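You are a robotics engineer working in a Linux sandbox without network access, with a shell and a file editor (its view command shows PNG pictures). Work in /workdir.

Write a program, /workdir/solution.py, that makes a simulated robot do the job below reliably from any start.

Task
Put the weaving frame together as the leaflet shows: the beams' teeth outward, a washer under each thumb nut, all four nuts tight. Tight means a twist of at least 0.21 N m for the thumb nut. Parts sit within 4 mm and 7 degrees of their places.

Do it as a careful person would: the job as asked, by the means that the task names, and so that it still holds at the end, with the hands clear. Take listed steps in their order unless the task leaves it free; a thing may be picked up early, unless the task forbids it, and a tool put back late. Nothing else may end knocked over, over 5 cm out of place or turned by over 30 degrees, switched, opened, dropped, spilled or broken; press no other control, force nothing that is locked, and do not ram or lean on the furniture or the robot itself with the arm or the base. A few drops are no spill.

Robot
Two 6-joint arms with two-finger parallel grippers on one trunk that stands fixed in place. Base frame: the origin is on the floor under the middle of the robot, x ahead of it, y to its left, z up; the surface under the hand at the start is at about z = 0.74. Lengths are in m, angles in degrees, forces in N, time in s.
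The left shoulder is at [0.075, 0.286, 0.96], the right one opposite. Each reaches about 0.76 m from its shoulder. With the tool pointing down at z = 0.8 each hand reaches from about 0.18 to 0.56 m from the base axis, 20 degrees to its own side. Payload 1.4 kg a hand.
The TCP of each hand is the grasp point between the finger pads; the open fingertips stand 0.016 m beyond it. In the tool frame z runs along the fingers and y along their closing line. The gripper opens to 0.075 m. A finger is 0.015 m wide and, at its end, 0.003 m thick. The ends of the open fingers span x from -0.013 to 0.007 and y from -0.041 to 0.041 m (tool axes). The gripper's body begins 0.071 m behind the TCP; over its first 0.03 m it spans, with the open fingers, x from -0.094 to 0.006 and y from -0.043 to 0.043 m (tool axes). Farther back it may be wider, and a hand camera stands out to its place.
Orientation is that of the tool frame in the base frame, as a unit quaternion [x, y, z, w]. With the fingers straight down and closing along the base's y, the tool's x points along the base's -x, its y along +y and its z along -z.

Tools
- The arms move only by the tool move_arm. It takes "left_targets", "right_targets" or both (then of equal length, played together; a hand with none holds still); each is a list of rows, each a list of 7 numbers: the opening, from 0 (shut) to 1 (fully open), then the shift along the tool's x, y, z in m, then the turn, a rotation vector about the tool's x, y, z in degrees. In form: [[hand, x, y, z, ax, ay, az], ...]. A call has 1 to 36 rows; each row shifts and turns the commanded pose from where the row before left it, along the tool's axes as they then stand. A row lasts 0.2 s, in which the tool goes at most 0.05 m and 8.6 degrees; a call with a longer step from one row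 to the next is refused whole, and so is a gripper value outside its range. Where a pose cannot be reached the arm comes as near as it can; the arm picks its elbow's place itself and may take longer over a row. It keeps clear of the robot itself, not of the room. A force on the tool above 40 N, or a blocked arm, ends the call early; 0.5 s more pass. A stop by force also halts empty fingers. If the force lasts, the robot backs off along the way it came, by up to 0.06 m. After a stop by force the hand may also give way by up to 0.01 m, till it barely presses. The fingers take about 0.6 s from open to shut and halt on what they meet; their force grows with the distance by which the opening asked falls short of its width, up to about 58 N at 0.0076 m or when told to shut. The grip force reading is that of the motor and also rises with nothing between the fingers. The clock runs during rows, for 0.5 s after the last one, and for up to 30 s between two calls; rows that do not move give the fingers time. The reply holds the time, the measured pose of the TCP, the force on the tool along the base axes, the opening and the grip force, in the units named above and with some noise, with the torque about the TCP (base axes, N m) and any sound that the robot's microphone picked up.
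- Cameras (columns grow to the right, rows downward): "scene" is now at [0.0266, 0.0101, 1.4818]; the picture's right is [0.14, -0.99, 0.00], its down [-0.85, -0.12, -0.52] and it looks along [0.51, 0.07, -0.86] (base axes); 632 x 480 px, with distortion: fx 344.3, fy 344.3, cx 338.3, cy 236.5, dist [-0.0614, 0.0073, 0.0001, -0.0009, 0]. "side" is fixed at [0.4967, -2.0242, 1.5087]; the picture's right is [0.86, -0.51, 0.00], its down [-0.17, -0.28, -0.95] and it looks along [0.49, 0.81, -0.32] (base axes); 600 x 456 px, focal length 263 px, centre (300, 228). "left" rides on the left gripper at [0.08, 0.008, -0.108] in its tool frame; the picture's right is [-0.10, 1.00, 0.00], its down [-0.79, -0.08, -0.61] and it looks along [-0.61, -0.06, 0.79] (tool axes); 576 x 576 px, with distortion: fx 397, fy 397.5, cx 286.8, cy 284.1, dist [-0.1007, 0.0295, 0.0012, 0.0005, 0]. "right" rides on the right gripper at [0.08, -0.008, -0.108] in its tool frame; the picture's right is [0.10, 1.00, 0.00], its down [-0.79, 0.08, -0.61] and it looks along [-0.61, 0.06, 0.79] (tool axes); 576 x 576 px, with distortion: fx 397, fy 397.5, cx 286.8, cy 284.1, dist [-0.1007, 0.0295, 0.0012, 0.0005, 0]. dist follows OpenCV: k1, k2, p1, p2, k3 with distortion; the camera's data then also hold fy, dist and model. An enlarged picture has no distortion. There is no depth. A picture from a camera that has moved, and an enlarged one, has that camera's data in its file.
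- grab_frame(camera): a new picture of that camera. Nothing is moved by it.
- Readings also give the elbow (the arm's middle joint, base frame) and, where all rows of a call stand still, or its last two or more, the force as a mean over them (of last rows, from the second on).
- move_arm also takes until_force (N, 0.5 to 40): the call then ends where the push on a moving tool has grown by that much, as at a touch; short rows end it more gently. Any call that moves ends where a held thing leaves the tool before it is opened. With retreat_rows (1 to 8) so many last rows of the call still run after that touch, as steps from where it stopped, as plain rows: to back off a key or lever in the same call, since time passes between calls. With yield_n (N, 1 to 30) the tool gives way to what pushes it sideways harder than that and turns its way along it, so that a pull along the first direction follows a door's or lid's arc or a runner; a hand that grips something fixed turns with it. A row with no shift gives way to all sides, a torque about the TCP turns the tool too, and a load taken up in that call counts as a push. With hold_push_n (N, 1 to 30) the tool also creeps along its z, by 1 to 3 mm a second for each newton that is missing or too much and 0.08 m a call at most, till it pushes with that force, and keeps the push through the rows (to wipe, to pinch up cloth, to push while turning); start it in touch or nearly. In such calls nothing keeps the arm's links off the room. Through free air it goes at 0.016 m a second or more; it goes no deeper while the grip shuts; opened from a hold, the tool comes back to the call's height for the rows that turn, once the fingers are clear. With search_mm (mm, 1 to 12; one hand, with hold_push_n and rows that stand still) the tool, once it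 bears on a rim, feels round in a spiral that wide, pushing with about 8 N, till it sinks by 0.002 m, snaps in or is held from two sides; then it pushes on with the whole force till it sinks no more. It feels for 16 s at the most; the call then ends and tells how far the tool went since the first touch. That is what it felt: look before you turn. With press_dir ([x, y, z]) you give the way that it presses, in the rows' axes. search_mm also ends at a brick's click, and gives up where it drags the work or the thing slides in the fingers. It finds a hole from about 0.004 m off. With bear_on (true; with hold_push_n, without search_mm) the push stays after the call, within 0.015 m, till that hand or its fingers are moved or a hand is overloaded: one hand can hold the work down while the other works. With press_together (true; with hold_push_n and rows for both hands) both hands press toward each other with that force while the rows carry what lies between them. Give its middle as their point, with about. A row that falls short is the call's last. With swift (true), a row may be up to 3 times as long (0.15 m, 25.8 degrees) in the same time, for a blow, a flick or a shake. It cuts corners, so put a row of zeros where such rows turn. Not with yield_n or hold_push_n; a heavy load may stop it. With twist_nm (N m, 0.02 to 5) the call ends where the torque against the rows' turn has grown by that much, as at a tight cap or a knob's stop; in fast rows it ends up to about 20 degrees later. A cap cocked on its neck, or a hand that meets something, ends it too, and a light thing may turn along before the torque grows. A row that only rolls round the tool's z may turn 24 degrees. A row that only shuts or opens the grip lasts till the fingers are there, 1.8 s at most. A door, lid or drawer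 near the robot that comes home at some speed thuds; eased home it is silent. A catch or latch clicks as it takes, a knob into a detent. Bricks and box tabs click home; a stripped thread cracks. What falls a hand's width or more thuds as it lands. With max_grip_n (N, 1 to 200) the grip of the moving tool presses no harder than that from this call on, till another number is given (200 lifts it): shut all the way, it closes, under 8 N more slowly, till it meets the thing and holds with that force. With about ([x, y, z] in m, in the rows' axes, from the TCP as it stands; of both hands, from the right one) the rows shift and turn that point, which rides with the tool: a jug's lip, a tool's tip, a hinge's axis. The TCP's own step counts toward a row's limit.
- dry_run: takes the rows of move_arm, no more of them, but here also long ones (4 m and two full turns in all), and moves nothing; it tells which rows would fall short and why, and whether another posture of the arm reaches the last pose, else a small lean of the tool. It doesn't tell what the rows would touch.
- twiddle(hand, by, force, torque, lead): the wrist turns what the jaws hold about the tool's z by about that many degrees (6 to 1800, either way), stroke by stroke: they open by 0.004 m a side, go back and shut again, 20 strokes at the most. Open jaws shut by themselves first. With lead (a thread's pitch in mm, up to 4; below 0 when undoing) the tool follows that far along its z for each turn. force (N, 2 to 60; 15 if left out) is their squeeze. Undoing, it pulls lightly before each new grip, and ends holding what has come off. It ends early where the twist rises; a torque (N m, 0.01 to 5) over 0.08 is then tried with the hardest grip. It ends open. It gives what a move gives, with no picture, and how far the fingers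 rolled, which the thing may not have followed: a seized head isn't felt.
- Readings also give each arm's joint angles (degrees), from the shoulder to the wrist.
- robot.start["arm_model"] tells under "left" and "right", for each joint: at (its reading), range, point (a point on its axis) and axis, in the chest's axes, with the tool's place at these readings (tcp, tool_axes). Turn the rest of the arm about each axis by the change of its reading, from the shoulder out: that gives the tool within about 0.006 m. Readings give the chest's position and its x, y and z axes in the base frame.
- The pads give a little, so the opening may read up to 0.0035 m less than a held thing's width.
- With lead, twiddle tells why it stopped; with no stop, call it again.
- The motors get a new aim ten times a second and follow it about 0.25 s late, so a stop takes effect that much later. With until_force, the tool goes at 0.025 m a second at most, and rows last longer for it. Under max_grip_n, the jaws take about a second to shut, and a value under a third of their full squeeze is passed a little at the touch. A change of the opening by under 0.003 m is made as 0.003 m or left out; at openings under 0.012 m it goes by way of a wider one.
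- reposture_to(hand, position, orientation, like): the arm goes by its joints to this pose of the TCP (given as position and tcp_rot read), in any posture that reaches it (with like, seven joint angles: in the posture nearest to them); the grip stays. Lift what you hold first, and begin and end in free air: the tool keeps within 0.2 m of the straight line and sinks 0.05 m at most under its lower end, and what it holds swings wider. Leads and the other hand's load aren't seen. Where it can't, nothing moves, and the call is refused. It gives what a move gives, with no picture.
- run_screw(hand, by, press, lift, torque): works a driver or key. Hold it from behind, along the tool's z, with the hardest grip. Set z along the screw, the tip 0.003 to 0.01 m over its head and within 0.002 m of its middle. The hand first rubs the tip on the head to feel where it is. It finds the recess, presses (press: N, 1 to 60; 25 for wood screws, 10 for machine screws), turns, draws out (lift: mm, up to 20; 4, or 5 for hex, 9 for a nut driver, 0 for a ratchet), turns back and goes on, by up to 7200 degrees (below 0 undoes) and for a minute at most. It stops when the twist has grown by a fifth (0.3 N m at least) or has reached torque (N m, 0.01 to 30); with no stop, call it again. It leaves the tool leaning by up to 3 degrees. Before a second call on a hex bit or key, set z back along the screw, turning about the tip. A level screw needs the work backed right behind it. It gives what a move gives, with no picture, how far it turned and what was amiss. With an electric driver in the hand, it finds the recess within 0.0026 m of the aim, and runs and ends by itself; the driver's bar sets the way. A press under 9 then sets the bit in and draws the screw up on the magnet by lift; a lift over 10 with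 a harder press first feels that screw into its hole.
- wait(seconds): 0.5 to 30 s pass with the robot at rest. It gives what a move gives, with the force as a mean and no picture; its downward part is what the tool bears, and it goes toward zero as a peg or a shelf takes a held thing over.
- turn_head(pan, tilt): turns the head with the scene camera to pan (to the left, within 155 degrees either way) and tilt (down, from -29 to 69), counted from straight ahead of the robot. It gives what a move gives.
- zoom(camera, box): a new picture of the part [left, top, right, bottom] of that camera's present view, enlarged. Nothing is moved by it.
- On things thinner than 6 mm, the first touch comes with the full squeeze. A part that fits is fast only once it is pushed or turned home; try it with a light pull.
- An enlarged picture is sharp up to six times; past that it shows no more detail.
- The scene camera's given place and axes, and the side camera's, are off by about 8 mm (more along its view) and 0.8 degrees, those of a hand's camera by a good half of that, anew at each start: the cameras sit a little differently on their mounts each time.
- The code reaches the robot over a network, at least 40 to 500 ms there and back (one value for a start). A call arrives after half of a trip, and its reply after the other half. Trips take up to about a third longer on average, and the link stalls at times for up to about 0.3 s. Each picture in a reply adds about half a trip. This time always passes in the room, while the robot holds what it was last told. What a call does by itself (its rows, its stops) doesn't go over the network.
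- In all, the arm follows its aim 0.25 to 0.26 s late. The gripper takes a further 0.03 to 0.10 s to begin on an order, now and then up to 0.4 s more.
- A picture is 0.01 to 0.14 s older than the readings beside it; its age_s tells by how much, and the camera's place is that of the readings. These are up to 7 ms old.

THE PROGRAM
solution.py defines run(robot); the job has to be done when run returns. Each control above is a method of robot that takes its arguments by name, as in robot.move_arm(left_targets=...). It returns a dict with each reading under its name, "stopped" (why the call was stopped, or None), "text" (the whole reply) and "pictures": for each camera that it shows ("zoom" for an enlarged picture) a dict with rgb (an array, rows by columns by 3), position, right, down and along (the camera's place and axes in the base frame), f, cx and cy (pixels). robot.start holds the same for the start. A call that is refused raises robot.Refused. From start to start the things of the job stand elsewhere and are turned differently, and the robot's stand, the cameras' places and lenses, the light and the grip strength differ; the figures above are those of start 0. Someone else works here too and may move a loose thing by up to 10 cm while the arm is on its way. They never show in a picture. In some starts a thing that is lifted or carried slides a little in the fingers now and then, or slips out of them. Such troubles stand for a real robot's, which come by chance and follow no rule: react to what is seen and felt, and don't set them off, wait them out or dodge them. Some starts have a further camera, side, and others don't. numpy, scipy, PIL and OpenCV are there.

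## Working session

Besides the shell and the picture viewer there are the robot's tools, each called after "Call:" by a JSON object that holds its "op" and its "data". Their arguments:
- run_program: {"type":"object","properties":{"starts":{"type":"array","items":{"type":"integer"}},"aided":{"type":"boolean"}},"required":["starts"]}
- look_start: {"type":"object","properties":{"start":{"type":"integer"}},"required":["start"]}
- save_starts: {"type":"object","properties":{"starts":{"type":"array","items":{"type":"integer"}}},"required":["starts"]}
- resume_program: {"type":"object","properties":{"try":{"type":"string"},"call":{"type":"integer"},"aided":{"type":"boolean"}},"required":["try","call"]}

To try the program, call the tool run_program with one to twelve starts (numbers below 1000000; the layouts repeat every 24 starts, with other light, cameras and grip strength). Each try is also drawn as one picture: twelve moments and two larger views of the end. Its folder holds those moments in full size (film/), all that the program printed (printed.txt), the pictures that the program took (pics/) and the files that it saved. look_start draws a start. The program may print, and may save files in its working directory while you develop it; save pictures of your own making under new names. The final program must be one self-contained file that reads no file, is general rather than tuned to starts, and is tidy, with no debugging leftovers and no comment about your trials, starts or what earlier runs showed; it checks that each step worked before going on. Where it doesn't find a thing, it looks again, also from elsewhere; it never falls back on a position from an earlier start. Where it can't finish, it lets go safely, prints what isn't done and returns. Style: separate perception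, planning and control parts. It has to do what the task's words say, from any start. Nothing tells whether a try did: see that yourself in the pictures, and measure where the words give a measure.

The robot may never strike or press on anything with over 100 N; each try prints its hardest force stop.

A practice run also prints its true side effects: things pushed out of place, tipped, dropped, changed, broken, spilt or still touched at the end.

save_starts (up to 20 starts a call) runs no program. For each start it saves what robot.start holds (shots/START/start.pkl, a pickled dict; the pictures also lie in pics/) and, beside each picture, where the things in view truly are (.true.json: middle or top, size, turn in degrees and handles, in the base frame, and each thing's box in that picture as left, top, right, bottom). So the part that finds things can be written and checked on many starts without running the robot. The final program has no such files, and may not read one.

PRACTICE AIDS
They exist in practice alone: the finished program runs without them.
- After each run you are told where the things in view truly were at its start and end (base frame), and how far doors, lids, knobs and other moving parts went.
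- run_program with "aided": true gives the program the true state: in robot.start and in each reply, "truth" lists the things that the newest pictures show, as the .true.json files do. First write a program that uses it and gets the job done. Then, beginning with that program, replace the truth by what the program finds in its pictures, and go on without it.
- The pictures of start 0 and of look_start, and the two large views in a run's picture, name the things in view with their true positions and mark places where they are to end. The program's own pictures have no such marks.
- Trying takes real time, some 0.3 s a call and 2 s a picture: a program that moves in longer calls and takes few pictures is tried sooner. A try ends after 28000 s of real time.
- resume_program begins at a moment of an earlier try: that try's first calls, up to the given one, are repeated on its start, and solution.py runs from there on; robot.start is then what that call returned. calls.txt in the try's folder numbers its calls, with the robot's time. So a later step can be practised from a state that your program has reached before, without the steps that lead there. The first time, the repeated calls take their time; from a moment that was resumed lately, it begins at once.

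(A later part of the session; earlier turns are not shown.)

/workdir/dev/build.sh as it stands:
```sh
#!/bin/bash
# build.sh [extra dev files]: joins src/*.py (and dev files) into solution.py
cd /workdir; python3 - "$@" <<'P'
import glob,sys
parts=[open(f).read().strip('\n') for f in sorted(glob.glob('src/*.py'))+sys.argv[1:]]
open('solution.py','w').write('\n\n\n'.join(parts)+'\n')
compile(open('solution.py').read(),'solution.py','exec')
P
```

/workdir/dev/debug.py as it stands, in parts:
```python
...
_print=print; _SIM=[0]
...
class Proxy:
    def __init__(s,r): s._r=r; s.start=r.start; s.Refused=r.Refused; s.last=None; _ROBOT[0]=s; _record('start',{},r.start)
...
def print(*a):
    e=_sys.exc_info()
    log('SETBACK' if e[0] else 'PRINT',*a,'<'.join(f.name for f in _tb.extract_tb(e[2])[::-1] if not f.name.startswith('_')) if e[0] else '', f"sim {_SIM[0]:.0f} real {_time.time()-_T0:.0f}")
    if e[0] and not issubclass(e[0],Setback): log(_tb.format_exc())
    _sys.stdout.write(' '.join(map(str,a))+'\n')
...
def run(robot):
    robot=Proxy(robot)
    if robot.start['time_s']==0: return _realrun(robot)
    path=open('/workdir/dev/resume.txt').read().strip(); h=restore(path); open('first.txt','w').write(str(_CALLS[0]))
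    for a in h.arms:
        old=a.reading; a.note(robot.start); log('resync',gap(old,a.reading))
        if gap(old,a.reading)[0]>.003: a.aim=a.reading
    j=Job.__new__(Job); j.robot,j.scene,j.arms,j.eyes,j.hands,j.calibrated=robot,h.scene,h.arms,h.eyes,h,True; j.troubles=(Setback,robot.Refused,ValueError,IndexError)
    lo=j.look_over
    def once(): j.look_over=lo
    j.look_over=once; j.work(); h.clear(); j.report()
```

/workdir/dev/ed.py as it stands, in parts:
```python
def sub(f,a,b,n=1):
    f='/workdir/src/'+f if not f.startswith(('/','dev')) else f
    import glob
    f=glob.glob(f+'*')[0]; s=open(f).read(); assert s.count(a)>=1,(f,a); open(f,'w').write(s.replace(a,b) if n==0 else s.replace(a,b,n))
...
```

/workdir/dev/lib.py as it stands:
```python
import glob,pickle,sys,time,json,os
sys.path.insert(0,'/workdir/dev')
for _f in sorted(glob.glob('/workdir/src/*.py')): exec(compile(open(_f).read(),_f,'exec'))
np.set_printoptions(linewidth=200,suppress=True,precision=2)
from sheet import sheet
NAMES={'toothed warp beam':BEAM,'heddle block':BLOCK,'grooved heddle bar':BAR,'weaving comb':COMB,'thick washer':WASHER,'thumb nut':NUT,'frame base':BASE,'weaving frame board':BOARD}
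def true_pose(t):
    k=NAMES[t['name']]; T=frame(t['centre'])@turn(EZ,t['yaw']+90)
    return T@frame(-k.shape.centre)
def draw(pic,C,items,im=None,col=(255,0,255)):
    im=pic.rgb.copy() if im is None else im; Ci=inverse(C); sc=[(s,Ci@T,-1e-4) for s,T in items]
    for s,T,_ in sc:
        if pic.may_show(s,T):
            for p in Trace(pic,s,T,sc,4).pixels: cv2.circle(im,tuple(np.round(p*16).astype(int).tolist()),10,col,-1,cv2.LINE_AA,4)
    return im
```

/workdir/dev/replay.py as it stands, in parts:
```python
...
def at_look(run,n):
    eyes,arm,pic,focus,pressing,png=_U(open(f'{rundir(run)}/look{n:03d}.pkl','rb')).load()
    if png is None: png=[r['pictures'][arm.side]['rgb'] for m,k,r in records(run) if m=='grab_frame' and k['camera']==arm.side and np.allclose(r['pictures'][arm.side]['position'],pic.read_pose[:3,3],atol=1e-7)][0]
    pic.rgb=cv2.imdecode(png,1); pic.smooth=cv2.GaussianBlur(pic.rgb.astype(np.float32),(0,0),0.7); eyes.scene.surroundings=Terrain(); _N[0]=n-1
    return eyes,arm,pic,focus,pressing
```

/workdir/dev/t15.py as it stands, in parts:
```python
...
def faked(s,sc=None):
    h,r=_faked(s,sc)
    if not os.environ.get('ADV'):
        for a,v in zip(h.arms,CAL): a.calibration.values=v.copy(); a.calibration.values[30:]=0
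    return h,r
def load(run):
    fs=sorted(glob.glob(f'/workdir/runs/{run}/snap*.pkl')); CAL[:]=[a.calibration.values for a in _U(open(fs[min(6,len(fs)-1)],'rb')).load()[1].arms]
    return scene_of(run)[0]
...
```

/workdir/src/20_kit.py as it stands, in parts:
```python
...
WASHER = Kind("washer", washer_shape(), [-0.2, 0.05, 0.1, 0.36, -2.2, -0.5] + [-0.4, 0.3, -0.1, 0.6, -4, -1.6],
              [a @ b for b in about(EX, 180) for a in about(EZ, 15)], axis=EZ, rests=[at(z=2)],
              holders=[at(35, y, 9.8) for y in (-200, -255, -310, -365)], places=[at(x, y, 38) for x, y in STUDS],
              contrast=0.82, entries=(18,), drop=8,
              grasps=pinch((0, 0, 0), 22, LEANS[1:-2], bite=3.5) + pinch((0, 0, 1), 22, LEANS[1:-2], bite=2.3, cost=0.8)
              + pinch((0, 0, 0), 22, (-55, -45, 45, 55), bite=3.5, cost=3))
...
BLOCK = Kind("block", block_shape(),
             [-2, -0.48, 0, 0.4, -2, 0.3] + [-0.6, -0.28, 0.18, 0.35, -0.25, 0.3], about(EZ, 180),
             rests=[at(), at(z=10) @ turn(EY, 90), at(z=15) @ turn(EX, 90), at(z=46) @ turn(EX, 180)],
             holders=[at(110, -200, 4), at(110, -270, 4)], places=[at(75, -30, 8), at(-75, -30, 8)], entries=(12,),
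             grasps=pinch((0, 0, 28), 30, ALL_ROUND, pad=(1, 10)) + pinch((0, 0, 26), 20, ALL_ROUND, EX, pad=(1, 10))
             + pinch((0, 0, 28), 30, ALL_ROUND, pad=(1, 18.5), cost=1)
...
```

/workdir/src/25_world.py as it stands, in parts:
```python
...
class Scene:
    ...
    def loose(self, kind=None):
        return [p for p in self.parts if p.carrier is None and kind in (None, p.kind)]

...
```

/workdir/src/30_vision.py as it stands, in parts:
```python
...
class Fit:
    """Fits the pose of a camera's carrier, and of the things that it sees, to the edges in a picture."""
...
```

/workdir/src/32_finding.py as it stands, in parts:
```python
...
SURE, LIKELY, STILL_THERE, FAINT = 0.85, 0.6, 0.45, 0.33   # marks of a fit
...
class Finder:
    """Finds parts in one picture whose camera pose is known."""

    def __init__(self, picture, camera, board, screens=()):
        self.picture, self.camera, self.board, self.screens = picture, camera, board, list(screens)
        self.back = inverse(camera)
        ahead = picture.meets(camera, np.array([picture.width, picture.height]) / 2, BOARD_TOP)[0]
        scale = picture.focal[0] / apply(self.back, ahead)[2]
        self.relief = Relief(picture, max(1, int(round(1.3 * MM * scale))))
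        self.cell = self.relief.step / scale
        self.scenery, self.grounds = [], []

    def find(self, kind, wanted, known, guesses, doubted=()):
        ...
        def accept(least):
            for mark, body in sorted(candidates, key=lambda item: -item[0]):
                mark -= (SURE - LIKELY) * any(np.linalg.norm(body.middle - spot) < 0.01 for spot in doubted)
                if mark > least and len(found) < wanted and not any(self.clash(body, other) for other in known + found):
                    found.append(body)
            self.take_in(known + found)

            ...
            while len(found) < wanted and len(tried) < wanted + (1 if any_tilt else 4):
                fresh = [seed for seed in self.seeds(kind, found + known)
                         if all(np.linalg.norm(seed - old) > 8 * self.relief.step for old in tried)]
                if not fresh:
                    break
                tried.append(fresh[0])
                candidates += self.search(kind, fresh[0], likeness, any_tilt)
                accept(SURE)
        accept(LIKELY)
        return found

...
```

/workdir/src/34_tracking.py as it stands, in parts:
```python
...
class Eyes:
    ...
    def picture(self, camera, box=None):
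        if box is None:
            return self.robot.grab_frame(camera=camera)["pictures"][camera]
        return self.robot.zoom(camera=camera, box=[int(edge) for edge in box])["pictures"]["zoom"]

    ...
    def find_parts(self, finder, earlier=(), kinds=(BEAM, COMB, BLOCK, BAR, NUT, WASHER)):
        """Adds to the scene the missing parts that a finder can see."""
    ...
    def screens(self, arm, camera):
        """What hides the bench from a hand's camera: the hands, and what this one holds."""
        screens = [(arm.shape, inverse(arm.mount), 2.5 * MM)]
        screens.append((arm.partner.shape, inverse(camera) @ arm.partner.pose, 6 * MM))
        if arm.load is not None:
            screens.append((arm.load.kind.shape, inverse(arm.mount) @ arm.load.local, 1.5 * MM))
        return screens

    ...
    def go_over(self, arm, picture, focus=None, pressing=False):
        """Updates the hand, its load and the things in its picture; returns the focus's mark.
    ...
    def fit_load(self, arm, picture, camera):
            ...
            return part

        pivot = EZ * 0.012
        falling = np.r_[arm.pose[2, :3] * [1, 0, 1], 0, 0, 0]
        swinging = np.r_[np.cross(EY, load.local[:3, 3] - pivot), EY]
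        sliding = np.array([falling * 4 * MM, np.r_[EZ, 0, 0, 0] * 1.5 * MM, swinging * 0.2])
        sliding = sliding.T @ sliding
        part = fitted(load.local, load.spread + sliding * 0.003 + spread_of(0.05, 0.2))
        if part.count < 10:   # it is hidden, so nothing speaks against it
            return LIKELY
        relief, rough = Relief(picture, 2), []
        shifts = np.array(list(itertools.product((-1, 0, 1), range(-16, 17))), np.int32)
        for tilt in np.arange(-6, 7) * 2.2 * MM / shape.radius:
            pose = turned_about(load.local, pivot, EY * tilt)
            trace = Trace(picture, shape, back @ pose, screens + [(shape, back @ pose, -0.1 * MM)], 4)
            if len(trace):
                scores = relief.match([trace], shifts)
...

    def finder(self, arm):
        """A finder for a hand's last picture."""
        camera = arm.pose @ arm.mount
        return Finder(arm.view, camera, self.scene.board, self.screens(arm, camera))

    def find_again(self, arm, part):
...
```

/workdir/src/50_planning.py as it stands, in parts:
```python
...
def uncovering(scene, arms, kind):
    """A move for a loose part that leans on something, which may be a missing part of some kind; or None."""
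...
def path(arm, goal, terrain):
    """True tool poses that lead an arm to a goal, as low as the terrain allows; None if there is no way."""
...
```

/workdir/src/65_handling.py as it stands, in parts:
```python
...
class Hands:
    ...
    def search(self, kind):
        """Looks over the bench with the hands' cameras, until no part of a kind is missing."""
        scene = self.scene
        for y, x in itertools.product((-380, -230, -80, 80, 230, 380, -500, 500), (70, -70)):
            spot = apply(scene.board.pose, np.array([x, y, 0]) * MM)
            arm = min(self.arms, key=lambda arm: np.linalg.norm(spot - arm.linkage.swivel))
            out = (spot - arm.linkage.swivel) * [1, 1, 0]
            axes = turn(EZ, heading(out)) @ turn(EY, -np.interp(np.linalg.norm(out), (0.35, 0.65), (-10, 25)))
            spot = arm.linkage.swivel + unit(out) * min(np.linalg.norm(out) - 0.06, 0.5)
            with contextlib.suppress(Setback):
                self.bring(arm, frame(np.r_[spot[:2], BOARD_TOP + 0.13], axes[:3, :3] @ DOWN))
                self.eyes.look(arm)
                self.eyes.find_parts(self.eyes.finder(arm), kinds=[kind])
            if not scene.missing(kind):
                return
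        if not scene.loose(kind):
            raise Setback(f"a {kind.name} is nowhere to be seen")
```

```bash
cd /workdir; export OMP_NUM_THREADS=1; cat dev/crop.py | head -30; ls runs/036_start17 | head -5; python3 dev/crop.py 3 290 036_start17:94,100,113 
```

```text
# crop.py COLS HALF [CY] run:n,n run:n ... : the fingers' region of look pictures, enlarged
import sys,glob,cv2,numpy as np
a=sys.argv[1:]; cols=int(a.pop(0)); h=int(a.pop(0)); cy=int(a.pop(0)) if a[0].isdigit() else 245; ims=[]; S=min(1260//cols,480)
for it in a:
  r,ns=it.split(':'); d=glob.glob(f'/workdir/runs/{r}*')[0] if r!='rp' else '/tmp/rp'
  for n in ns.split(','):
    im=cv2.imread(f'{d}/look{int(n):03d}.jpg'); im=cv2.resize(im[max(cy-h,0):cy+h,max(288-h,0):288+h],(S,S),interpolation=cv2.INTER_CUBIC); cv2.putText(im,n,(2,14),0,.5,(0,0,255),1); ims.append(im)
while len(ims)%cols: ims.append(ims[0]*0)
cv2.imwrite('/workdir/pics/s.png',np.vstack([np.hstack(ims[i:i+cols]) for i in range(0,len(ims),cols)]))
calls.txt
film
film.png
log.txt
look001.jpg
```

View /workdir/pics/s.png

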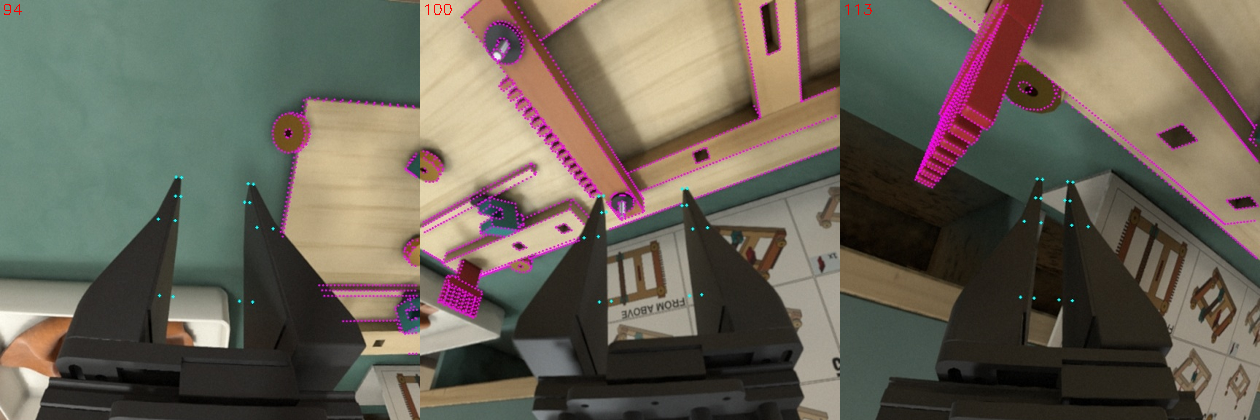

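```bash
cd /workdir; export OMP_NUM_THREADS=1; cat dev/ed.py; python3 - <<'E'
import sys; sys.path.insert(0,'/workdir/dev')
from ed import *
sub('32','''    def __init__(self, picture, camera, board, screens=()):
        self.picture, self.camera, self.board, self.screens = picture, camera, board, list(screens)
''','''    def __init__(self, picture, camera, board, screens=(), least=LIKELY):
        self.picture, self.camera, self.board, self.screens = picture, camera, board, list(screens)
        self.least = least   # the lowest mark that counts as a find
''')
sub('32','''        accept(LIKELY)
''','''        accept(self.least)
''')
sub('34','''    def finder(self, arm):
        """A finder for a hand's last picture."""
        camera = arm.pose @ arm.mount
        return Finder(arm.view, camera, self.scene.board, self.screens(arm, camera))
''','''    def finder(self, arm, least=LIKELY):
        """A finder for a hand's last picture."""
        camera = arm.pose @ arm.mount
        return Finder(arm.view, camera, self.scene.board, self.screens(arm, camera), least)
''')
sub('65','self.eyes.find_parts(self.eyes.finder(arm), kinds=[kind])','self.eyes.find_parts(self.eyes.finder(arm, SURE), kinds=[kind])')
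E
dev/build.sh dev/debug.py; time dev/all14
```

```text
def sub(f,a,b,n=1):
    f='/workdir/src/'+f if not f.startswith(('/','dev')) else f
    import glob
    f=glob.glob(f+'*')[0]; s=open(f).read(); assert s.count(a)>=1,(f,a); open(f,'w').write(s.replace(a,b) if n==0 else s.replace(a,b,n))
def cut(f,a,b,new):
    """replaces from a up to (not including) b; b=None: to the end"""
    import glob
    f=glob.glob('/workdir/src/'+f+'*' if not f.startswith(('/','dev')) else f)[0]; s=open(f).read(); i=s.index(a); j=len(s) if b is None else s.index(b,i+1); open(f,'w').write(s[:i]+new+s[j:])
    exec(open('/workdir/dev/resurvey.py').read().split("J=Finder.judge")[0])
    ~~~~^^^^^^^^^^^^^^^^^^^^^^^^^^^^^^^^^^^^^^^^^^^^^^^^^^^^^^^^^^^^^^^^^^^^
  File "/workdir/dev/t14.py", line 2, in <module>
  File "<string>", line 2, in <module>
  File "<string>", line 5, in <module>
4_57 14 14 6s
4_73 14 14 6s
5_74 14 14 6s
5_77 14 14 5s
5_79 14 14 7s
5_83 14 14 5s
6_13 14 14 5s
6_15 14 14 6s
6_17 14 14 10s
6_19 14 14 6s
6_21 14 14 5s
6_23 14 14 15s
FileNotFoundError: [Errno 2] No such file or directory: 'look095.jpg'
Traceback (most recent call last):
real	1m21.891s
user	1m17.194s
sys	0m2.257s
```

```bash
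cd /workdir; export OMP_NUM_THREADS=1; dev/all14 | tr '\n' ';'; echo; time dev/all15
```

```text
4_51 14 14 8s;4_57 14 14 7s;4_58 14 14 6s;4_73 14 14 6s;5_73 14 14 6s;5_74 14 14 5s;5_75 14 14 7s;5_77 14 14 7s;5_78 14 14 5s;5_79 14 14 7s;5_81 14 14 6s;5_83 14 14 5s;6_12 14 14 5s;6_13 14 14 5s;6_14 14 14 18s;6_15 14 14 6s;6_16 14 14 11s;6_17 14 14 12s;6_18 14 14 22s;6_19 14 14 6s;6_20 14 14 7s;6_21 14 14 6s;6_22 14 14 6s;6_23 14 14 16s;
4_51 waR10>s(12) waR20>s(11) blR0>s(10) blL35>0(4) blR20SLIDE[-6 -2] blR45>s(12) blL12>1(0) coR28>s(11) coL12>0(1)  22s
4_57 beL28>0(6) waR10>s(12) waR20>s(11) blL35>0(5) blR24>1(2) coR48>0(11)  19s
4_58 beL42>0(8) waR0>s(13) blR45>0(5) blR24>1(1) coR35>0(6)  16s
4_73 waR45>1(12) waR20>s(11) nuR0>s(6) blL35>0(3) blR43SLIDE[-9  0] blR20SLIDE[-2 -1] blR52>s(13) blL0>1(0) coR35>s(12) coL12>0(1)  21s
5_73 waR45>1(12) waR20>s(11) nuR0>s(6) blL35>0(3) blR43SLIDE[-9  0] blR20SLIDE[-2 -1] blR52>s(13) blL0>1(0) coR35>s(12) coL12>0(1)  21s
5_74 blR24>0(1) blR0>1(0) coR24>0(1)  14s
5_75 waR10>s(12) waR20>s(11) blR0>s(10) blL35>0(4) blR20SLIDE[-6 -2] blR45>s(12) blL12>1(0) coR28>s(11) coL12>0(1)  23s
5_77 waR10>s(10) blL35>0(3) blR35>1(3) coR20>s(10) coL0>0(0)  17s
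5_78 waL35>0(11) waR0>s(11) blL35>0(4) blR35>1(3) coR28>s(11) coL0>0(0)  18s
5_79 waR10>s(10) nuR48>2(6) blR45>s(23) blR35>0(9) coR28>s(6) blR38>s(18) blR35>1(6) coR0>s(7) coL0>0(0)  27s
5_81 beL28>0(6) waR10>s(12) waR20>s(11) blL35>0(5) blR24>1(2) coR48>0(11)  18s
5_83 waR0>s(10) blR35>0(3) blR24>1(1) coR28>0(4)  17s
6_12 waL35>1(6) waR10>s(10) blR0>s(9) blL24>0(3) blL35>1(5) coR28>s(11) coL0>0(0)  21s
6_13 waR0>s(11) blR35>0(3) blR24>1(1) coR35>0(5)  16s
6_14 blR35>0(3) blR12>1(0) coR35>0(5)  15s
6_15 blR4>s(16) blR45>0(8) coR0>s(2) blR24>s(16) blR35>1(7) coL35>0(5)  26s
6_16 beL42>0(6) waR0>s(12) blR35>s(5) blR45>0(5) blR12>s(15) blR35>1(7) coR42>0(7)  21s
6_17 waR45>1(12) blR31>s(5) waR16>s(13) coR28>s(6) nuR35>s(17) blL35>0(3) blR35>1(4) coL12>0(1)  21s
6_18 blR24>0(2) blR0>1(0) coR24>0(2)  15s
6_19 waL35>2(8) blL35>0(3) blL35>1(4) coR28>s(10) coL0>0(0)  17s
6_20 beL42>0(8) waR0>s(12) blR32>s(5) blR45>0(5) blR12>1(0) coR35>0(6)  19s
6_21 nuR35>2(9) blR35>0(5) blR12>1(0) coR42>0(7)  17s
6_22 baL10>s(3) blL24>0(1) blL45>1(5) coR24>s(9) coL0>0(0)  18s
6_23 waR10>s(12) waR20>s(11) coR28>s(7) nuR42>2(7) blR55>0(10) blR24>1(2) coL28>0(4)  20s
real	3m53.700s
user	7m26.565s
sys	0m7.585s
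```

```bash
cd /workdir; for s in 13 15 18 19; do W=150 dev/L 036_start$s "SETBACK|STOP|SOUND|FOUND|SLIDE"; done
```

```text
== 036_start13
[337] True FOUND AGAIN 65/0 True 0s
[547] STOP move_arm stopped in row 4 (left hand): the torque grew by the amount asked; the commanded pose is now the measured one
[698] SETBACK Looking again: the comb does not go on. enter<seat<carry<fill<work sim 1401 real 4420
== 036_start15
[78] SETBACK Looking again: the beam cannot be set down as it is held. hover<set_down<carry<fill<work sim 138 real 190
[274] False FOUND AGAIN 0/0 True 1s
[274] SETBACK Looking again: a nut is not where it was. come_over<take<carry<fill<work sim 447 real 742
[415] STOP move_arm stopped in row 6 (left hand): the torque grew by the amount asked; the commanded pose is now the measured one
[450] STOP move_arm stopped in row 3 (left hand): the torque grew by the amount asked; the commanded pose is now the measured one
[516] True FOUND AGAIN 0/0 False 0s
[566] True FOUND AGAIN 0/0 True 3s
[624] SETBACK Looking again: the block is not in the fingers as it was. check_load<enter<seat<carry<fill<work sim 1158 real 3011
== 036_start18
[587] False FOUND AGAIN 0/0 True 13s
[587] SETBACK Looking again: a bar is not where it was. come_over<take<carry<fill<work sim 1092 real 3054
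[601] True FOUND AGAIN 0/0 True 12s
== 036_start19
[185] SETBACK Looking again: the washer cannot be set down as it is held. hover<seat<carry<fill<work sim 363 real 561
[206] True FOUND AGAIN 5/0 True 1s
[766] True FOUND AGAIN 0/0 True 6s
[791] False FOUND AGAIN 0/0 True 3s
[791] SETBACK Looking again: a comb is not where it was. come_over<take<carry<fill<work sim 1709 real 5102
[805] True FOUND AGAIN 1/0 False 3s
```

```bash
cd /workdir; W=190 dev/L 036_start13 "." | awk -F'[][]' '$2>=660 && $2<=720' | head -60
```

```text
[660] r223 0.62/322 b0.0/0 t 0.5/0.1 m 0.58 d 0.3/0.5
[662] r224 0.52/1004 b0.8/910 t 0.7/0.1 m 0.58 d 0.2/0.6 P [-2.2 0.1 35.2] 1.1
[664] r225 0.50/1019 b0.8/934 t 0.6/0.1 m 0.5 d 0.2/0.2 P [0.7 0.3 18.] 0.3
[666] r226 0.49/1020 b0.7/940 t 1.1/0.2 m 0.65 d 4.1/5.0 P [-2.8 0.2 14.6] 4.5
[668] r227 0.48/1000 b0.7/920 t 1.8/0.2 m 0.59 d 0.2/0.1 P [0.3 0.4 13.5] 0.7
[670] r228 0.50/996 b0.8/919 t 1.5/0.2 m 0.6 d 0.1/0.0 P [1.9 0.4 13.5] 0.7
[672] r229 0.48/998 b0.7/921 t 1.2/0.2 m 0.54 d 0.1/0.1 P [2.9 -0.1 13.6] 1.0
[674] r230 0.50/1001 b0.8/925 t 0.8/0.1 m 0.63 d 0.0/0.1 P [1.1 -0.8 15.4] 0.8
[676] r231 0.48/1012 b0.7/933 t 0.5/0.0 m 0.6 d 0.1/0.0 P [-0.2 -1.2 16.3] 0.3
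[678] r232 0.48/1013 b0.7/932 t 0.2/0.1 m 0.6 d 0.0/0.1 P [1. 0. 19.5] 0.3
[680] r233 0.47/1017 b0.7/938 t 0.7/0.1 m 0.68 d 0.0/0.1 P [1.3 -0.5 19.] 0.2
[682] r234 0.49/999 b0.7/921 t 0.9/0.2 m 0.67 d 0.3/0.3 P [-0.3 -0.4 13.4] 0.3
[684] r235 0.47/996 b0.7/919 t 1.3/0.2 m 0.55 d 0.0/0.0 P [1.1 0.3 13.4] 0.5
[686] r236 0.47/1006 b0.7/928 t 1.6/0.2 m 0.64 d 0.0/0.0 P [-0.2 0.5 13.3] 0.3
[688] r237 0.46/1004 b0.7/928 t 1.1/0.1 m 0.55 d 0.1/0.0 P [0.7 0.4 13.5] 0.4
[690] r238 0.49/1010 b0.8/932 t 0.2/0.1 m 0.63 d 0.0/0.1 P [-0.2 -0.5 16.4] 0.4
[692] r239 0.48/996 b0.7/921 t 0.7/0.2 m 0.6 d 0.2/0.1 P [-0.2 0.2 13.4] 0.3
[694] r240 0.48/990 b0.7/912 t 0.9/0.2 m 0.54 d 0.0/0.1 P [1.9 0.4 13.5] 0.5
[696] r241 0.47/999 b0.7/923 t 0.4/0.1 m 0.56 d 0.1/0.0 P [1. 0.4 13.5] 0.3
[698] r242 0.48/993 b0.7/916 t 0.5/0.2 m 0.63 d 0.3/0.2 P [-0.3 0.4 13.3] 0.7
[698] SETBACK Looking again: the comb does not go on. enter<seat<carry<fill<work sim 1401 real 4420
[714] SURVEY 12s base [469.8 18.2] comb [439 -162 786] seated 13
[714] MOVE right comb from [439.5 -162.2 786.] cost 3.1 lean 35 w 0.051000000000000004 to 0 t=4472
[716] r243 0.51/1084 b0.7/532 t 0.3/0.2 m 0.84 d 0.2/0.1
[719] r244 0.47/1014 b0.6/498 t 0.3/0.0 m 0.87 d 0.3/0.1
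```

```bash
cd /workdir; W=190 dev/L 036_start13 "." | awk -F'[][]' '($2>=640 && $2<=660) || $2>=719' | head -40; python3 dev/crop.py 4 200 036_start13:224,225,226,227,229,232,234,242
```

```text
[640] l215 0.49/947 b0.8/836 t 1.2/0.1 m 0.8 d 0.2/0.1 P [1.2 1.8 17.] 0.3
[642] l216 0.53/946 b0.8/835 t 0.3/0.0 m 0.84 d 0.1/0.0 P [0.8 1. 17.4] 0.2
[644] l217 0.53/947 b0.8/835 t 0.3/0.1 m 0.84 d 0.1/0.1 P [0.4 -0.1 10.3] 0.2
[646] l218 0.54/969 b0.8/866 t 0.2/0.0 m 0.7 d 0.0/0.1 P [-0.2 0.2 1.6] 0.1
[649] l219 0.52/1141 b0.8/928 t 0.1/0.0 m 0.62 d 0.4/0.4
[649] MOVE right comb from [578.8 -339. 789.] cost 5.0 lean 28 w 0.0074 to 0 t=4088
[653] r220 0.62/405 b0.0/0 t 1.3/0.2 m 0.77 d 0.5/0.8
[655] r221 0.56/504 b0.0/0 t 0.5/0.1 m 0.79 d 0.1/0.1
[657] r222 0.56/532 b0.0/0 t 0.4/0.1 m 0.66 d 0.3/0.3
[660] r223 0.62/322 b0.0/0 t 0.5/0.1 m 0.58 d 0.3/0.5
[719] r244 0.47/1014 b0.6/498 t 0.3/0.0 m 0.87 d 0.3/0.1
[723] r245 0.43/884 b0.6/413 t 0.4/0.1 m 0.72 d 0.3/0.1
[726] r246 0.47/697 b0.6/484 t 0.5/0.1 m 0.7 d 0.9/1.5
[728] r247 0.55/1062 b0.8/831 t 1.1/0.1 m 0.64 d 0.2/0.3 P [1.4 -0.9 38.5] 0.2
[730] r248 0.50/934 b0.7/761 t 0.4/0.1 m 0.68 d 0.5/0.6 P [-0.5 2.4 17.7] 0.6
[732] r249 0.50/920 b0.7/755 t 0.6/0.1 m 0.59 d 0.2/0.2 P [-2.5 0.9 15.8] 0.6
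[734] r250 0.50/953 b0.7/774 t 0.6/0.1 m 0.68 d 0.1/0.1 P [1.1 1.2 19.1] 0.3
[736] r251 0.51/932 b0.7/762 t 0.1/0.0 m 0.61 d 0.0/0.0 P [-1. -0.4 16.2] 0.3
[738] r252 0.51/878 b0.7/730 t 0.2/0.1 m 0.57 d 0.3/0.3 P [0. -0. 11.7] 0.2
[740] r253 0.47/820 b0.6/687 t 0.3/0.1 m 0.55 d 0.2/0.3 P [-0.1 0.1 2.2] 0.4
[743] r254 0.49/1346 b0.7/813 t 0.9/0.1 m 0.61 d 0.5/0.8
[755] SURVEY 12s base [469.7 18.2] seated 14
[755] PRINT The weaving frame is put together. sim 1487 real 4579
```

View /workdir/pics/s.png

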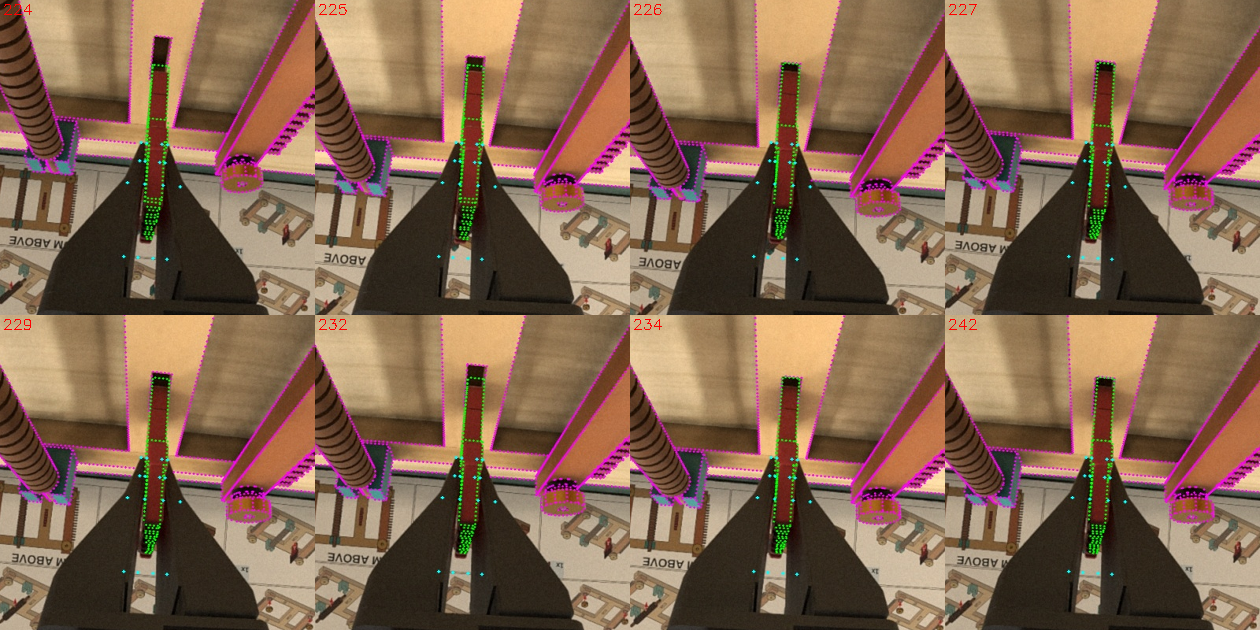

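```bash
cd /workdir; W=150 dev/L 036_start15 "." | awk -F'[][]' '($2>=60 && $2<=78) || ($2>=596 && $2<=645)' | head -50;  W=150 dev/L 036_start19 "." | awk -F'[][]' '($2>=168 && $2<=206)|| ($2>=760 && $2<=806)'
```

```text
[61] l19 0.65/477 b0.9/130 t 0.7/0.1 m 0.88 d 0.0/0.0 P [0.7 -0.1 19.1] 0.5
[63] l20 0.65/464 b0.8/149 t 0.7/0.1 m 0.82 d 0.0/0.2 P [0.3 0.7 11.4] 0.1
[65] l21 0.63/429 b0.8/144 t 1.1/0.1 m 0.82 d 0.0/0.1 P [0.8 0.3 0.7] 0.2
[68] l22 0.63/847 b0.9/173 t 1.2/0.1 m 0.92 d 0.9/0.2
[68] MOVE left beam from [397.2 390.8 767.] cost 19.2 lean 20 w 0.0357 to (([270.5, 106. , 749.]), 90, 0) t=170
[70] l23 0.49/623 b0.9/53 t 1.4/0.1 m 0.87 d 0.3/0.0
[72] l24 0.46/573 b0.9/30 t 0.3/0.0 m 0.79 d 0.1/0.0
[75] l25 0.44/581 b0.8/24 t 0.2/0.0 m 0.83 d 0.2/0.0
[78] l26 0.46/283 b0.9/53 t 0.4/0.1 m 0.81 d 0.3/0.5
[78] SETBACK Looking again: the beam cannot be set down as it is held. hover<set_down<carry<fill<work sim 138 real 190
[597] r188 0.34/220 b0.0/0 t 0.9/0.1 m 0.59 d 0.2/0.6
[599] r189 0.45/499 b0.7/432 t 0.7/0.1 m 0.59 d 0.1/0.1
[601] r190 0.43/431 b0.6/369 t 0.5/0.1 m 0.62 d 0.0/0.2
[605] r191 0.47/682 b0.7/488 t 0.3/0.1 m 0.8 d 0.6/0.1
[605] MOVE right block from [303.4 -49.8 764.] cost 7.4 lean 35 w 0.02 to 1 t=2955
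[607] r192 0.53/472 b0.6/246 t 1.5/0.2 m 0.95 d 0.4/0.2
[609] r193 0.51/428 b0.6/231 t 0.7/0.1 m 0.92 d 0.1/0.1
[613] r194 0.49/418 b0.6/239 t 0.5/0.1 m 0.89 d 0.1/0.1
[616] r195 0.48/361 b0.6/250 t 0.3/0.1 m 1.0 d 0.1/0.4
[618] r196 0.52/976 b0.7/751 t 2.0/0.2 m 0.74 d 0.2/0.2 P [-0.1 1.5 33.4] 0.0
[620] r197 0.42/867 b0.6/785 t 0.5/0.1 m 1.19 d 0.1/0.1 P [-1.4 -0.5 15.3] 0.2
[622] r198 0.44/859 b0.7/773 t 0.2/0.0 m 1.23 d 0.0/0.0 P [-0. -0.1 14.8] 0.2
[624] r199 0.36/824 b0.6/796 t 1.0/0.0 m 0.3 d 0.0/0.0 P [0.2 -0.1 7.5] 0.4
[624] SETBACK Looking again: the block is not in the fingers as it was. check_load<enter<seat<carry<fill<work sim 1158 real 3011
[644] SURVEY 16s base [408.9 123.6] comb [314 -201 786]; block [337 -59 764]; bar [397 471 765] seated 11
[644] MOVE right block from [336.7 -59. 764.] cost 9.4 lean 35 w 0.02 to 1 t=3062
[169] l65 0.59/792 b0.9/588 t 1.7/0.2 m 0.68 d 0.0/0.0 P [1.1 0.8 4.9] 0.4
[172] l66 0.56/867 b0.8/625 t 1.5/0.1 m 0.89 d 0.4/0.4
[172] MOVE right washer from [492.2 -145.8 758.8] cost 1.9 lean 20 w 0.022 to 3 t=535
[175] r67 0.40/980 b0.7/80 t 3.2/0.6 m 1.18 d 1.0/0.1
[177] r68 0.38/832 b0.5/9 t 0.2/0.1 m 1.09 d 0.4/0.3
[182] r69 0.38/729 b0.1/4 t 0.5/0.1 m 1.07 d 0.2/0.1
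[185] r70 0.37/881 b0.6/34 t 0.8/0.0 m 0.64 d 0.5/10.1
[185] SETBACK Looking again: the washer cannot be set down as it is held. hover<seat<carry<fill<work sim 363 real 561
[203] SURVEY 13s base [461.1 218.7] comb [567 -139 789]; block [445 -142 772]; block [369 -211 763]; bar [403 628 760]; nut [315 -179 756]; nut [383 -
[203] MOVE left washer from [378. -33.3 755.4] cost 0.0 lean 0 w 0.022 to 2 t=597
[206] l71 0.50/650 b0.6/147 t 0.4/0.0 m 0.49 d 0.8/0.0
[206] True FOUND AGAIN 5/0 True 1s
[762] l200 0.46/1156 b0.8/935 t 0.8/0.0 m 0.71 d 0.2/0.4
[762] MOVE right comb from [566.5 -139. 789.] cost 10.0 lean 28 w 0.0074 to (([374.5, -0.5, 749.]), 91, 0) t=4990
[766] r201 0.49/463 b0.0/0 t 1.8/0.2 m 0.59 d 0.3/0.3
[766] True FOUND AGAIN 0/0 True 6s
[769] r202 0.43/500 b0.0/0 t 1.5/0.1 m 0.54 d 0.2/0.4
[777] r203 0.48/528 b0.0/0 t 1.1/0.1 m 0.52 d 0.3/0.2
[780] r204 0.54/308 b0.0/0 t 1.7/0.2 m 0.54 d 0.3/1.2
[782] r205 0.44/798 b0.6/502 t 0.8/0.1 m 0.71 d 0.3/0.4
[784] r206 0.44/765 b0.6/494 t 0.4/0.1 m 0.65 d 0.3/0.2
[788] r207 0.45/1184 b0.7/562 t 0.3/0.1 m 0.29 d 0.0/0.0
[788] MOVE left comb from [374.5 -0.5 786.] cost 0.0 lean 0 w 0.051000000000000004 to 0 t=5081
[791] l208 0.42/788 b0.5/365 t 1.3/0.2 m 0.21 d 0.0/0.0
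[791] False FOUND AGAIN 0/0 True 3s
[791] SETBACK Looking again: a comb is not where it was. come_over<take<carry<fill<work sim 1709 real 5102
[802] SURVEY 14s base [457.5 214.6] comb~ [372 1 786] seated 13
[802] MOVE left comb from [372.4 1.1 786.3] cost 0.0 lean 4 w 0.051000000000000004 to 0 t=5128
[805] l209 0.47/825 b0.6/375 t 1.0/0.1 m 0.72 d 1.4/0.4
[805] True FOUND AGAIN 1/0 False 3s
```

```bash
cd /workdir; python3 dev/crop.py 4 240 036_start15:26,198,199 036_start19:70,206,207,208,209
```

```text
(no output)
```

View /workdir/pics/s.png

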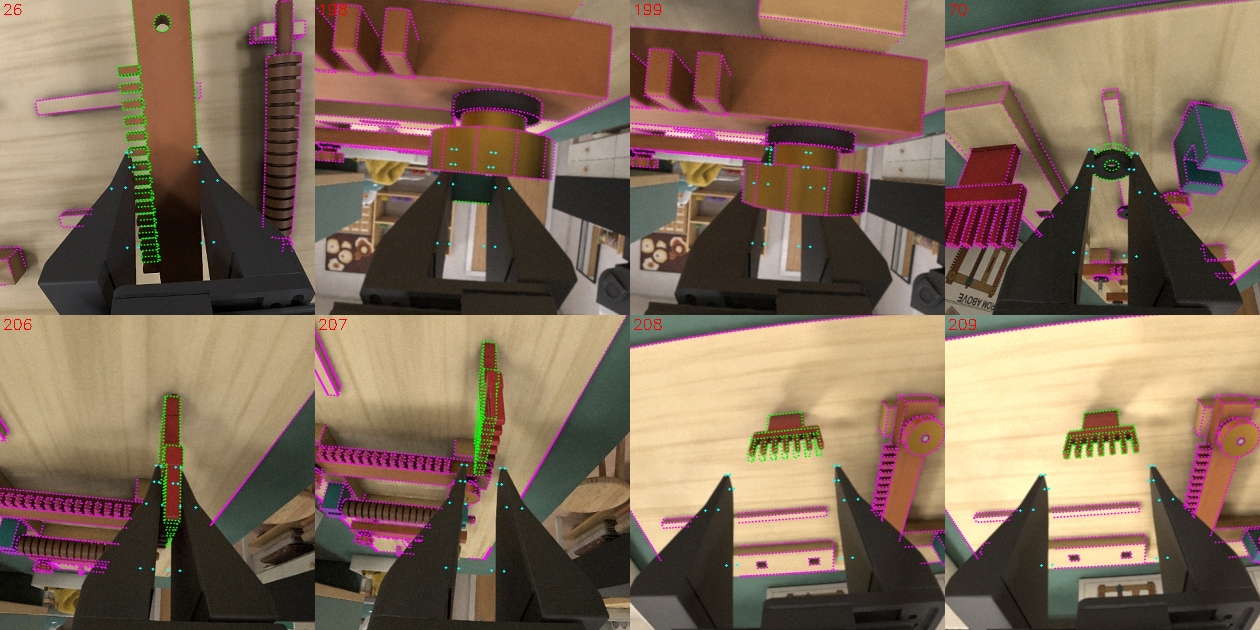

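```bash
cd /workdir; export OMP_NUM_THREADS=1; cat dev/t15.py; cat dev/replay.py | head -60
```

```text
# t15.py [runs]: whole job in the kinematic fake from the scenes that t14.py has cached, with the run's own calibration
exec(open('/workdir/dev/t7.py').read().split("if __name__")[0])
class _U(pickle.Unpickler):
    def persistent_load(s,i): return None if i in('robot','None') else globals()[i]
_faked=faked; CAL=[]
def faked(s,sc=None):
    h,r=_faked(s,sc)
    if not os.environ.get('ADV'):
        for a,v in zip(h.arms,CAL): a.calibration.values=v.copy(); a.calibration.values[30:]=0
    return h,r
def load(run):
    fs=sorted(glob.glob(f'/workdir/runs/{run}/snap*.pkl')); CAL[:]=[a.calibration.values for a in _U(open(fs[min(6,len(fs)-1)],'rb')).load()[1].arms]
    return scene_of(run)[0]
if __name__=='__main__':
  runs=[a for a in sys.argv[1:] if a[0]!='-'] or sorted(f.split('/')[-1][:-4] for f in glob.glob('/workdir/dev/scenes/0*_start*.pkl'))
  if '-0' in sys.argv: runs=runs[::2]
  if '-1' in sys.argv: runs=runs[1::2]
  for run in runs: whole(run[2:3]+run[9:].rjust(3,'_'),load(run))
# usage: exec; replay(run, upto=None) feeds a run's recorded replies to the present code (cwd /tmp/rp)
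import glob,pickle,sys,os,time
REPLAY=True
os.makedirs('/tmp/rp',exist_ok=True); os.chdir('/tmp/rp')
for _f in glob.glob('look*'): os.remove(_f)
exec(open('/workdir/dev/lib.py').read())
exec(compile(open('/workdir/dev/debug.py').read(),'/workdir/dev/debug.py','exec'))
class End(BaseException): pass
def rundir(run): return glob.glob(f'/workdir/runs/{run}*')[0]
@functools.lru_cache(1)
def records(run):
    f=open(rundir(run)+'/record.pkl','rb'); out=[]
    while True:
        try: out.append(pickle.load(f))
        except EOFError: return out
def thaw(r): return dict(r,pictures={c:dict(p,rgb=cv2.imdecode(p['rgb'],1)) for c,p in r['pictures'].items()})
class Replay:
    class Refused(Exception): pass
    def __init__(s,run,skip=0,upto=10**9):
        s.rec=records(run); s.start=thaw(s.rec[0][2]); s.i=0; s.upto=upto; s.arms=[]; s.moved=None
        try: first=int(open(rundir(run)+'/first.txt').read())
        except OSError: first=0
        while skip>first: s.i+=1; skip-=isinstance(s.rec[s.i][2],dict)
    def __getattr__(s,n):
        def g(**k):
            s.i+=1
            if n=='move_arm' and s.i<len(s.rec) and s.rec[s.i][0]!=n: s.i-=1; _CALLS[0]-=1; return thaw(s.moved)
            if n=='grab_frame':
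                while s.i<len(s.rec) and s.rec[s.i][0]=='move_arm':
                    s.moved=s.rec[s.i][2]; s.i+=1; _CALLS[0]+=1
                    for a in s.arms: a.note(s.moved)
            if s.i<len(s.rec) and s.rec[s.i][0]=='move_arm': s.moved=s.rec[s.i][2]
            if s.i>=len(s.rec) or _CALLS[0]>=s.upto: raise End('end of record')
            m,_,r=s.rec[s.i]
            if m!=n: raise End(f'diverged at {_CALLS[0]+1}: {n} vs {m}')
            if isinstance(r,str): raise s.Refused(r)
            return thaw(r)
        return g
def at_snap(run,call,upto=10**9):
    r=Replay(run,call,upto); Proxy(r); h=restore(f'{rundir(run)}/snap{call:04d}.pkl'); r.arms=h.arms; return h
def at_look(run,n):
    eyes,arm,pic,focus,pressing,png=_U(open(f'{rundir(run)}/look{n:03d}.pkl','rb')).load()
    if png is None: png=[r['pictures'][arm.side]['rgb'] for m,k,r in records(run) if m=='grab_frame' and k['camera']==arm.side and np.allclose(r['pictures'][arm.side]['position'],pic.read_pose[:3,3],atol=1e-7)][0]
    pic.rgb=cv2.imdecode(png,1); pic.smooth=cv2.GaussianBlur(pic.rgb.astype(np.float32),(0,0),0.7); eyes.scene.surroundings=Terrain(); _N[0]=n-1
    return eyes,arm,pic,focus,pressing
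```

```bash
cd /workdir; export OMP_NUM_THREADS=1; python3 - <<'E'
import sys; sys.path.insert(0,'/workdir/dev')
from ed import *
sub('34',"if part.count < 10:   # it is hidden","if part.count < 16:   # it is hidden")
E
dev/build.sh dev/debug.py; cat > dev/t18.py <<'E'
exec(open('/workdir/dev/t15.py').read().split("if __name__=='__main__':\n  runs")[0])
for run in ('036_start16','036_start17','036_start20'):
    sc=load(run); h,r=faked(0,sc); sc=h.scene
    b=[p for p in sc.loose(BLOCK) if not p.level]
    w=min(sc.loose(WASHER),key=lambda p:np.linalg.norm(p.middle-b[0].middle)); sc.parts.remove(w)
    m=uncovering(sc,h.arms,WASHER)
    print(run,len(b),type(m).__name__,m and m.part.kind.name,getattr(m,'cost',None))
E
python3 dev/t18.py 2>&1 | tail -5
python3 - <<'E'
exec(open('/workdir/dev/replay.py').read())
e,arm,pic,focus,pr=at_look('036_start15',199)[:5]; e.scene.doubted=[]
F=Fit.run
def run(s,sch):
    r=F(s,sch)
    if len(s.things)==1: _print(round(s.things[0].count,1),round(s.things[0].presence,2))
    return r
Fit.run=run
_print(e.go_over(arm,pic,focus,pr))
E
```

```text
036_start16 1 Move block 5.3443147227079155
036_start17 1 Move block 4.79279979358566
036_start20 1 Move block 4.783387114558942
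10.0 0.3
0.6
```

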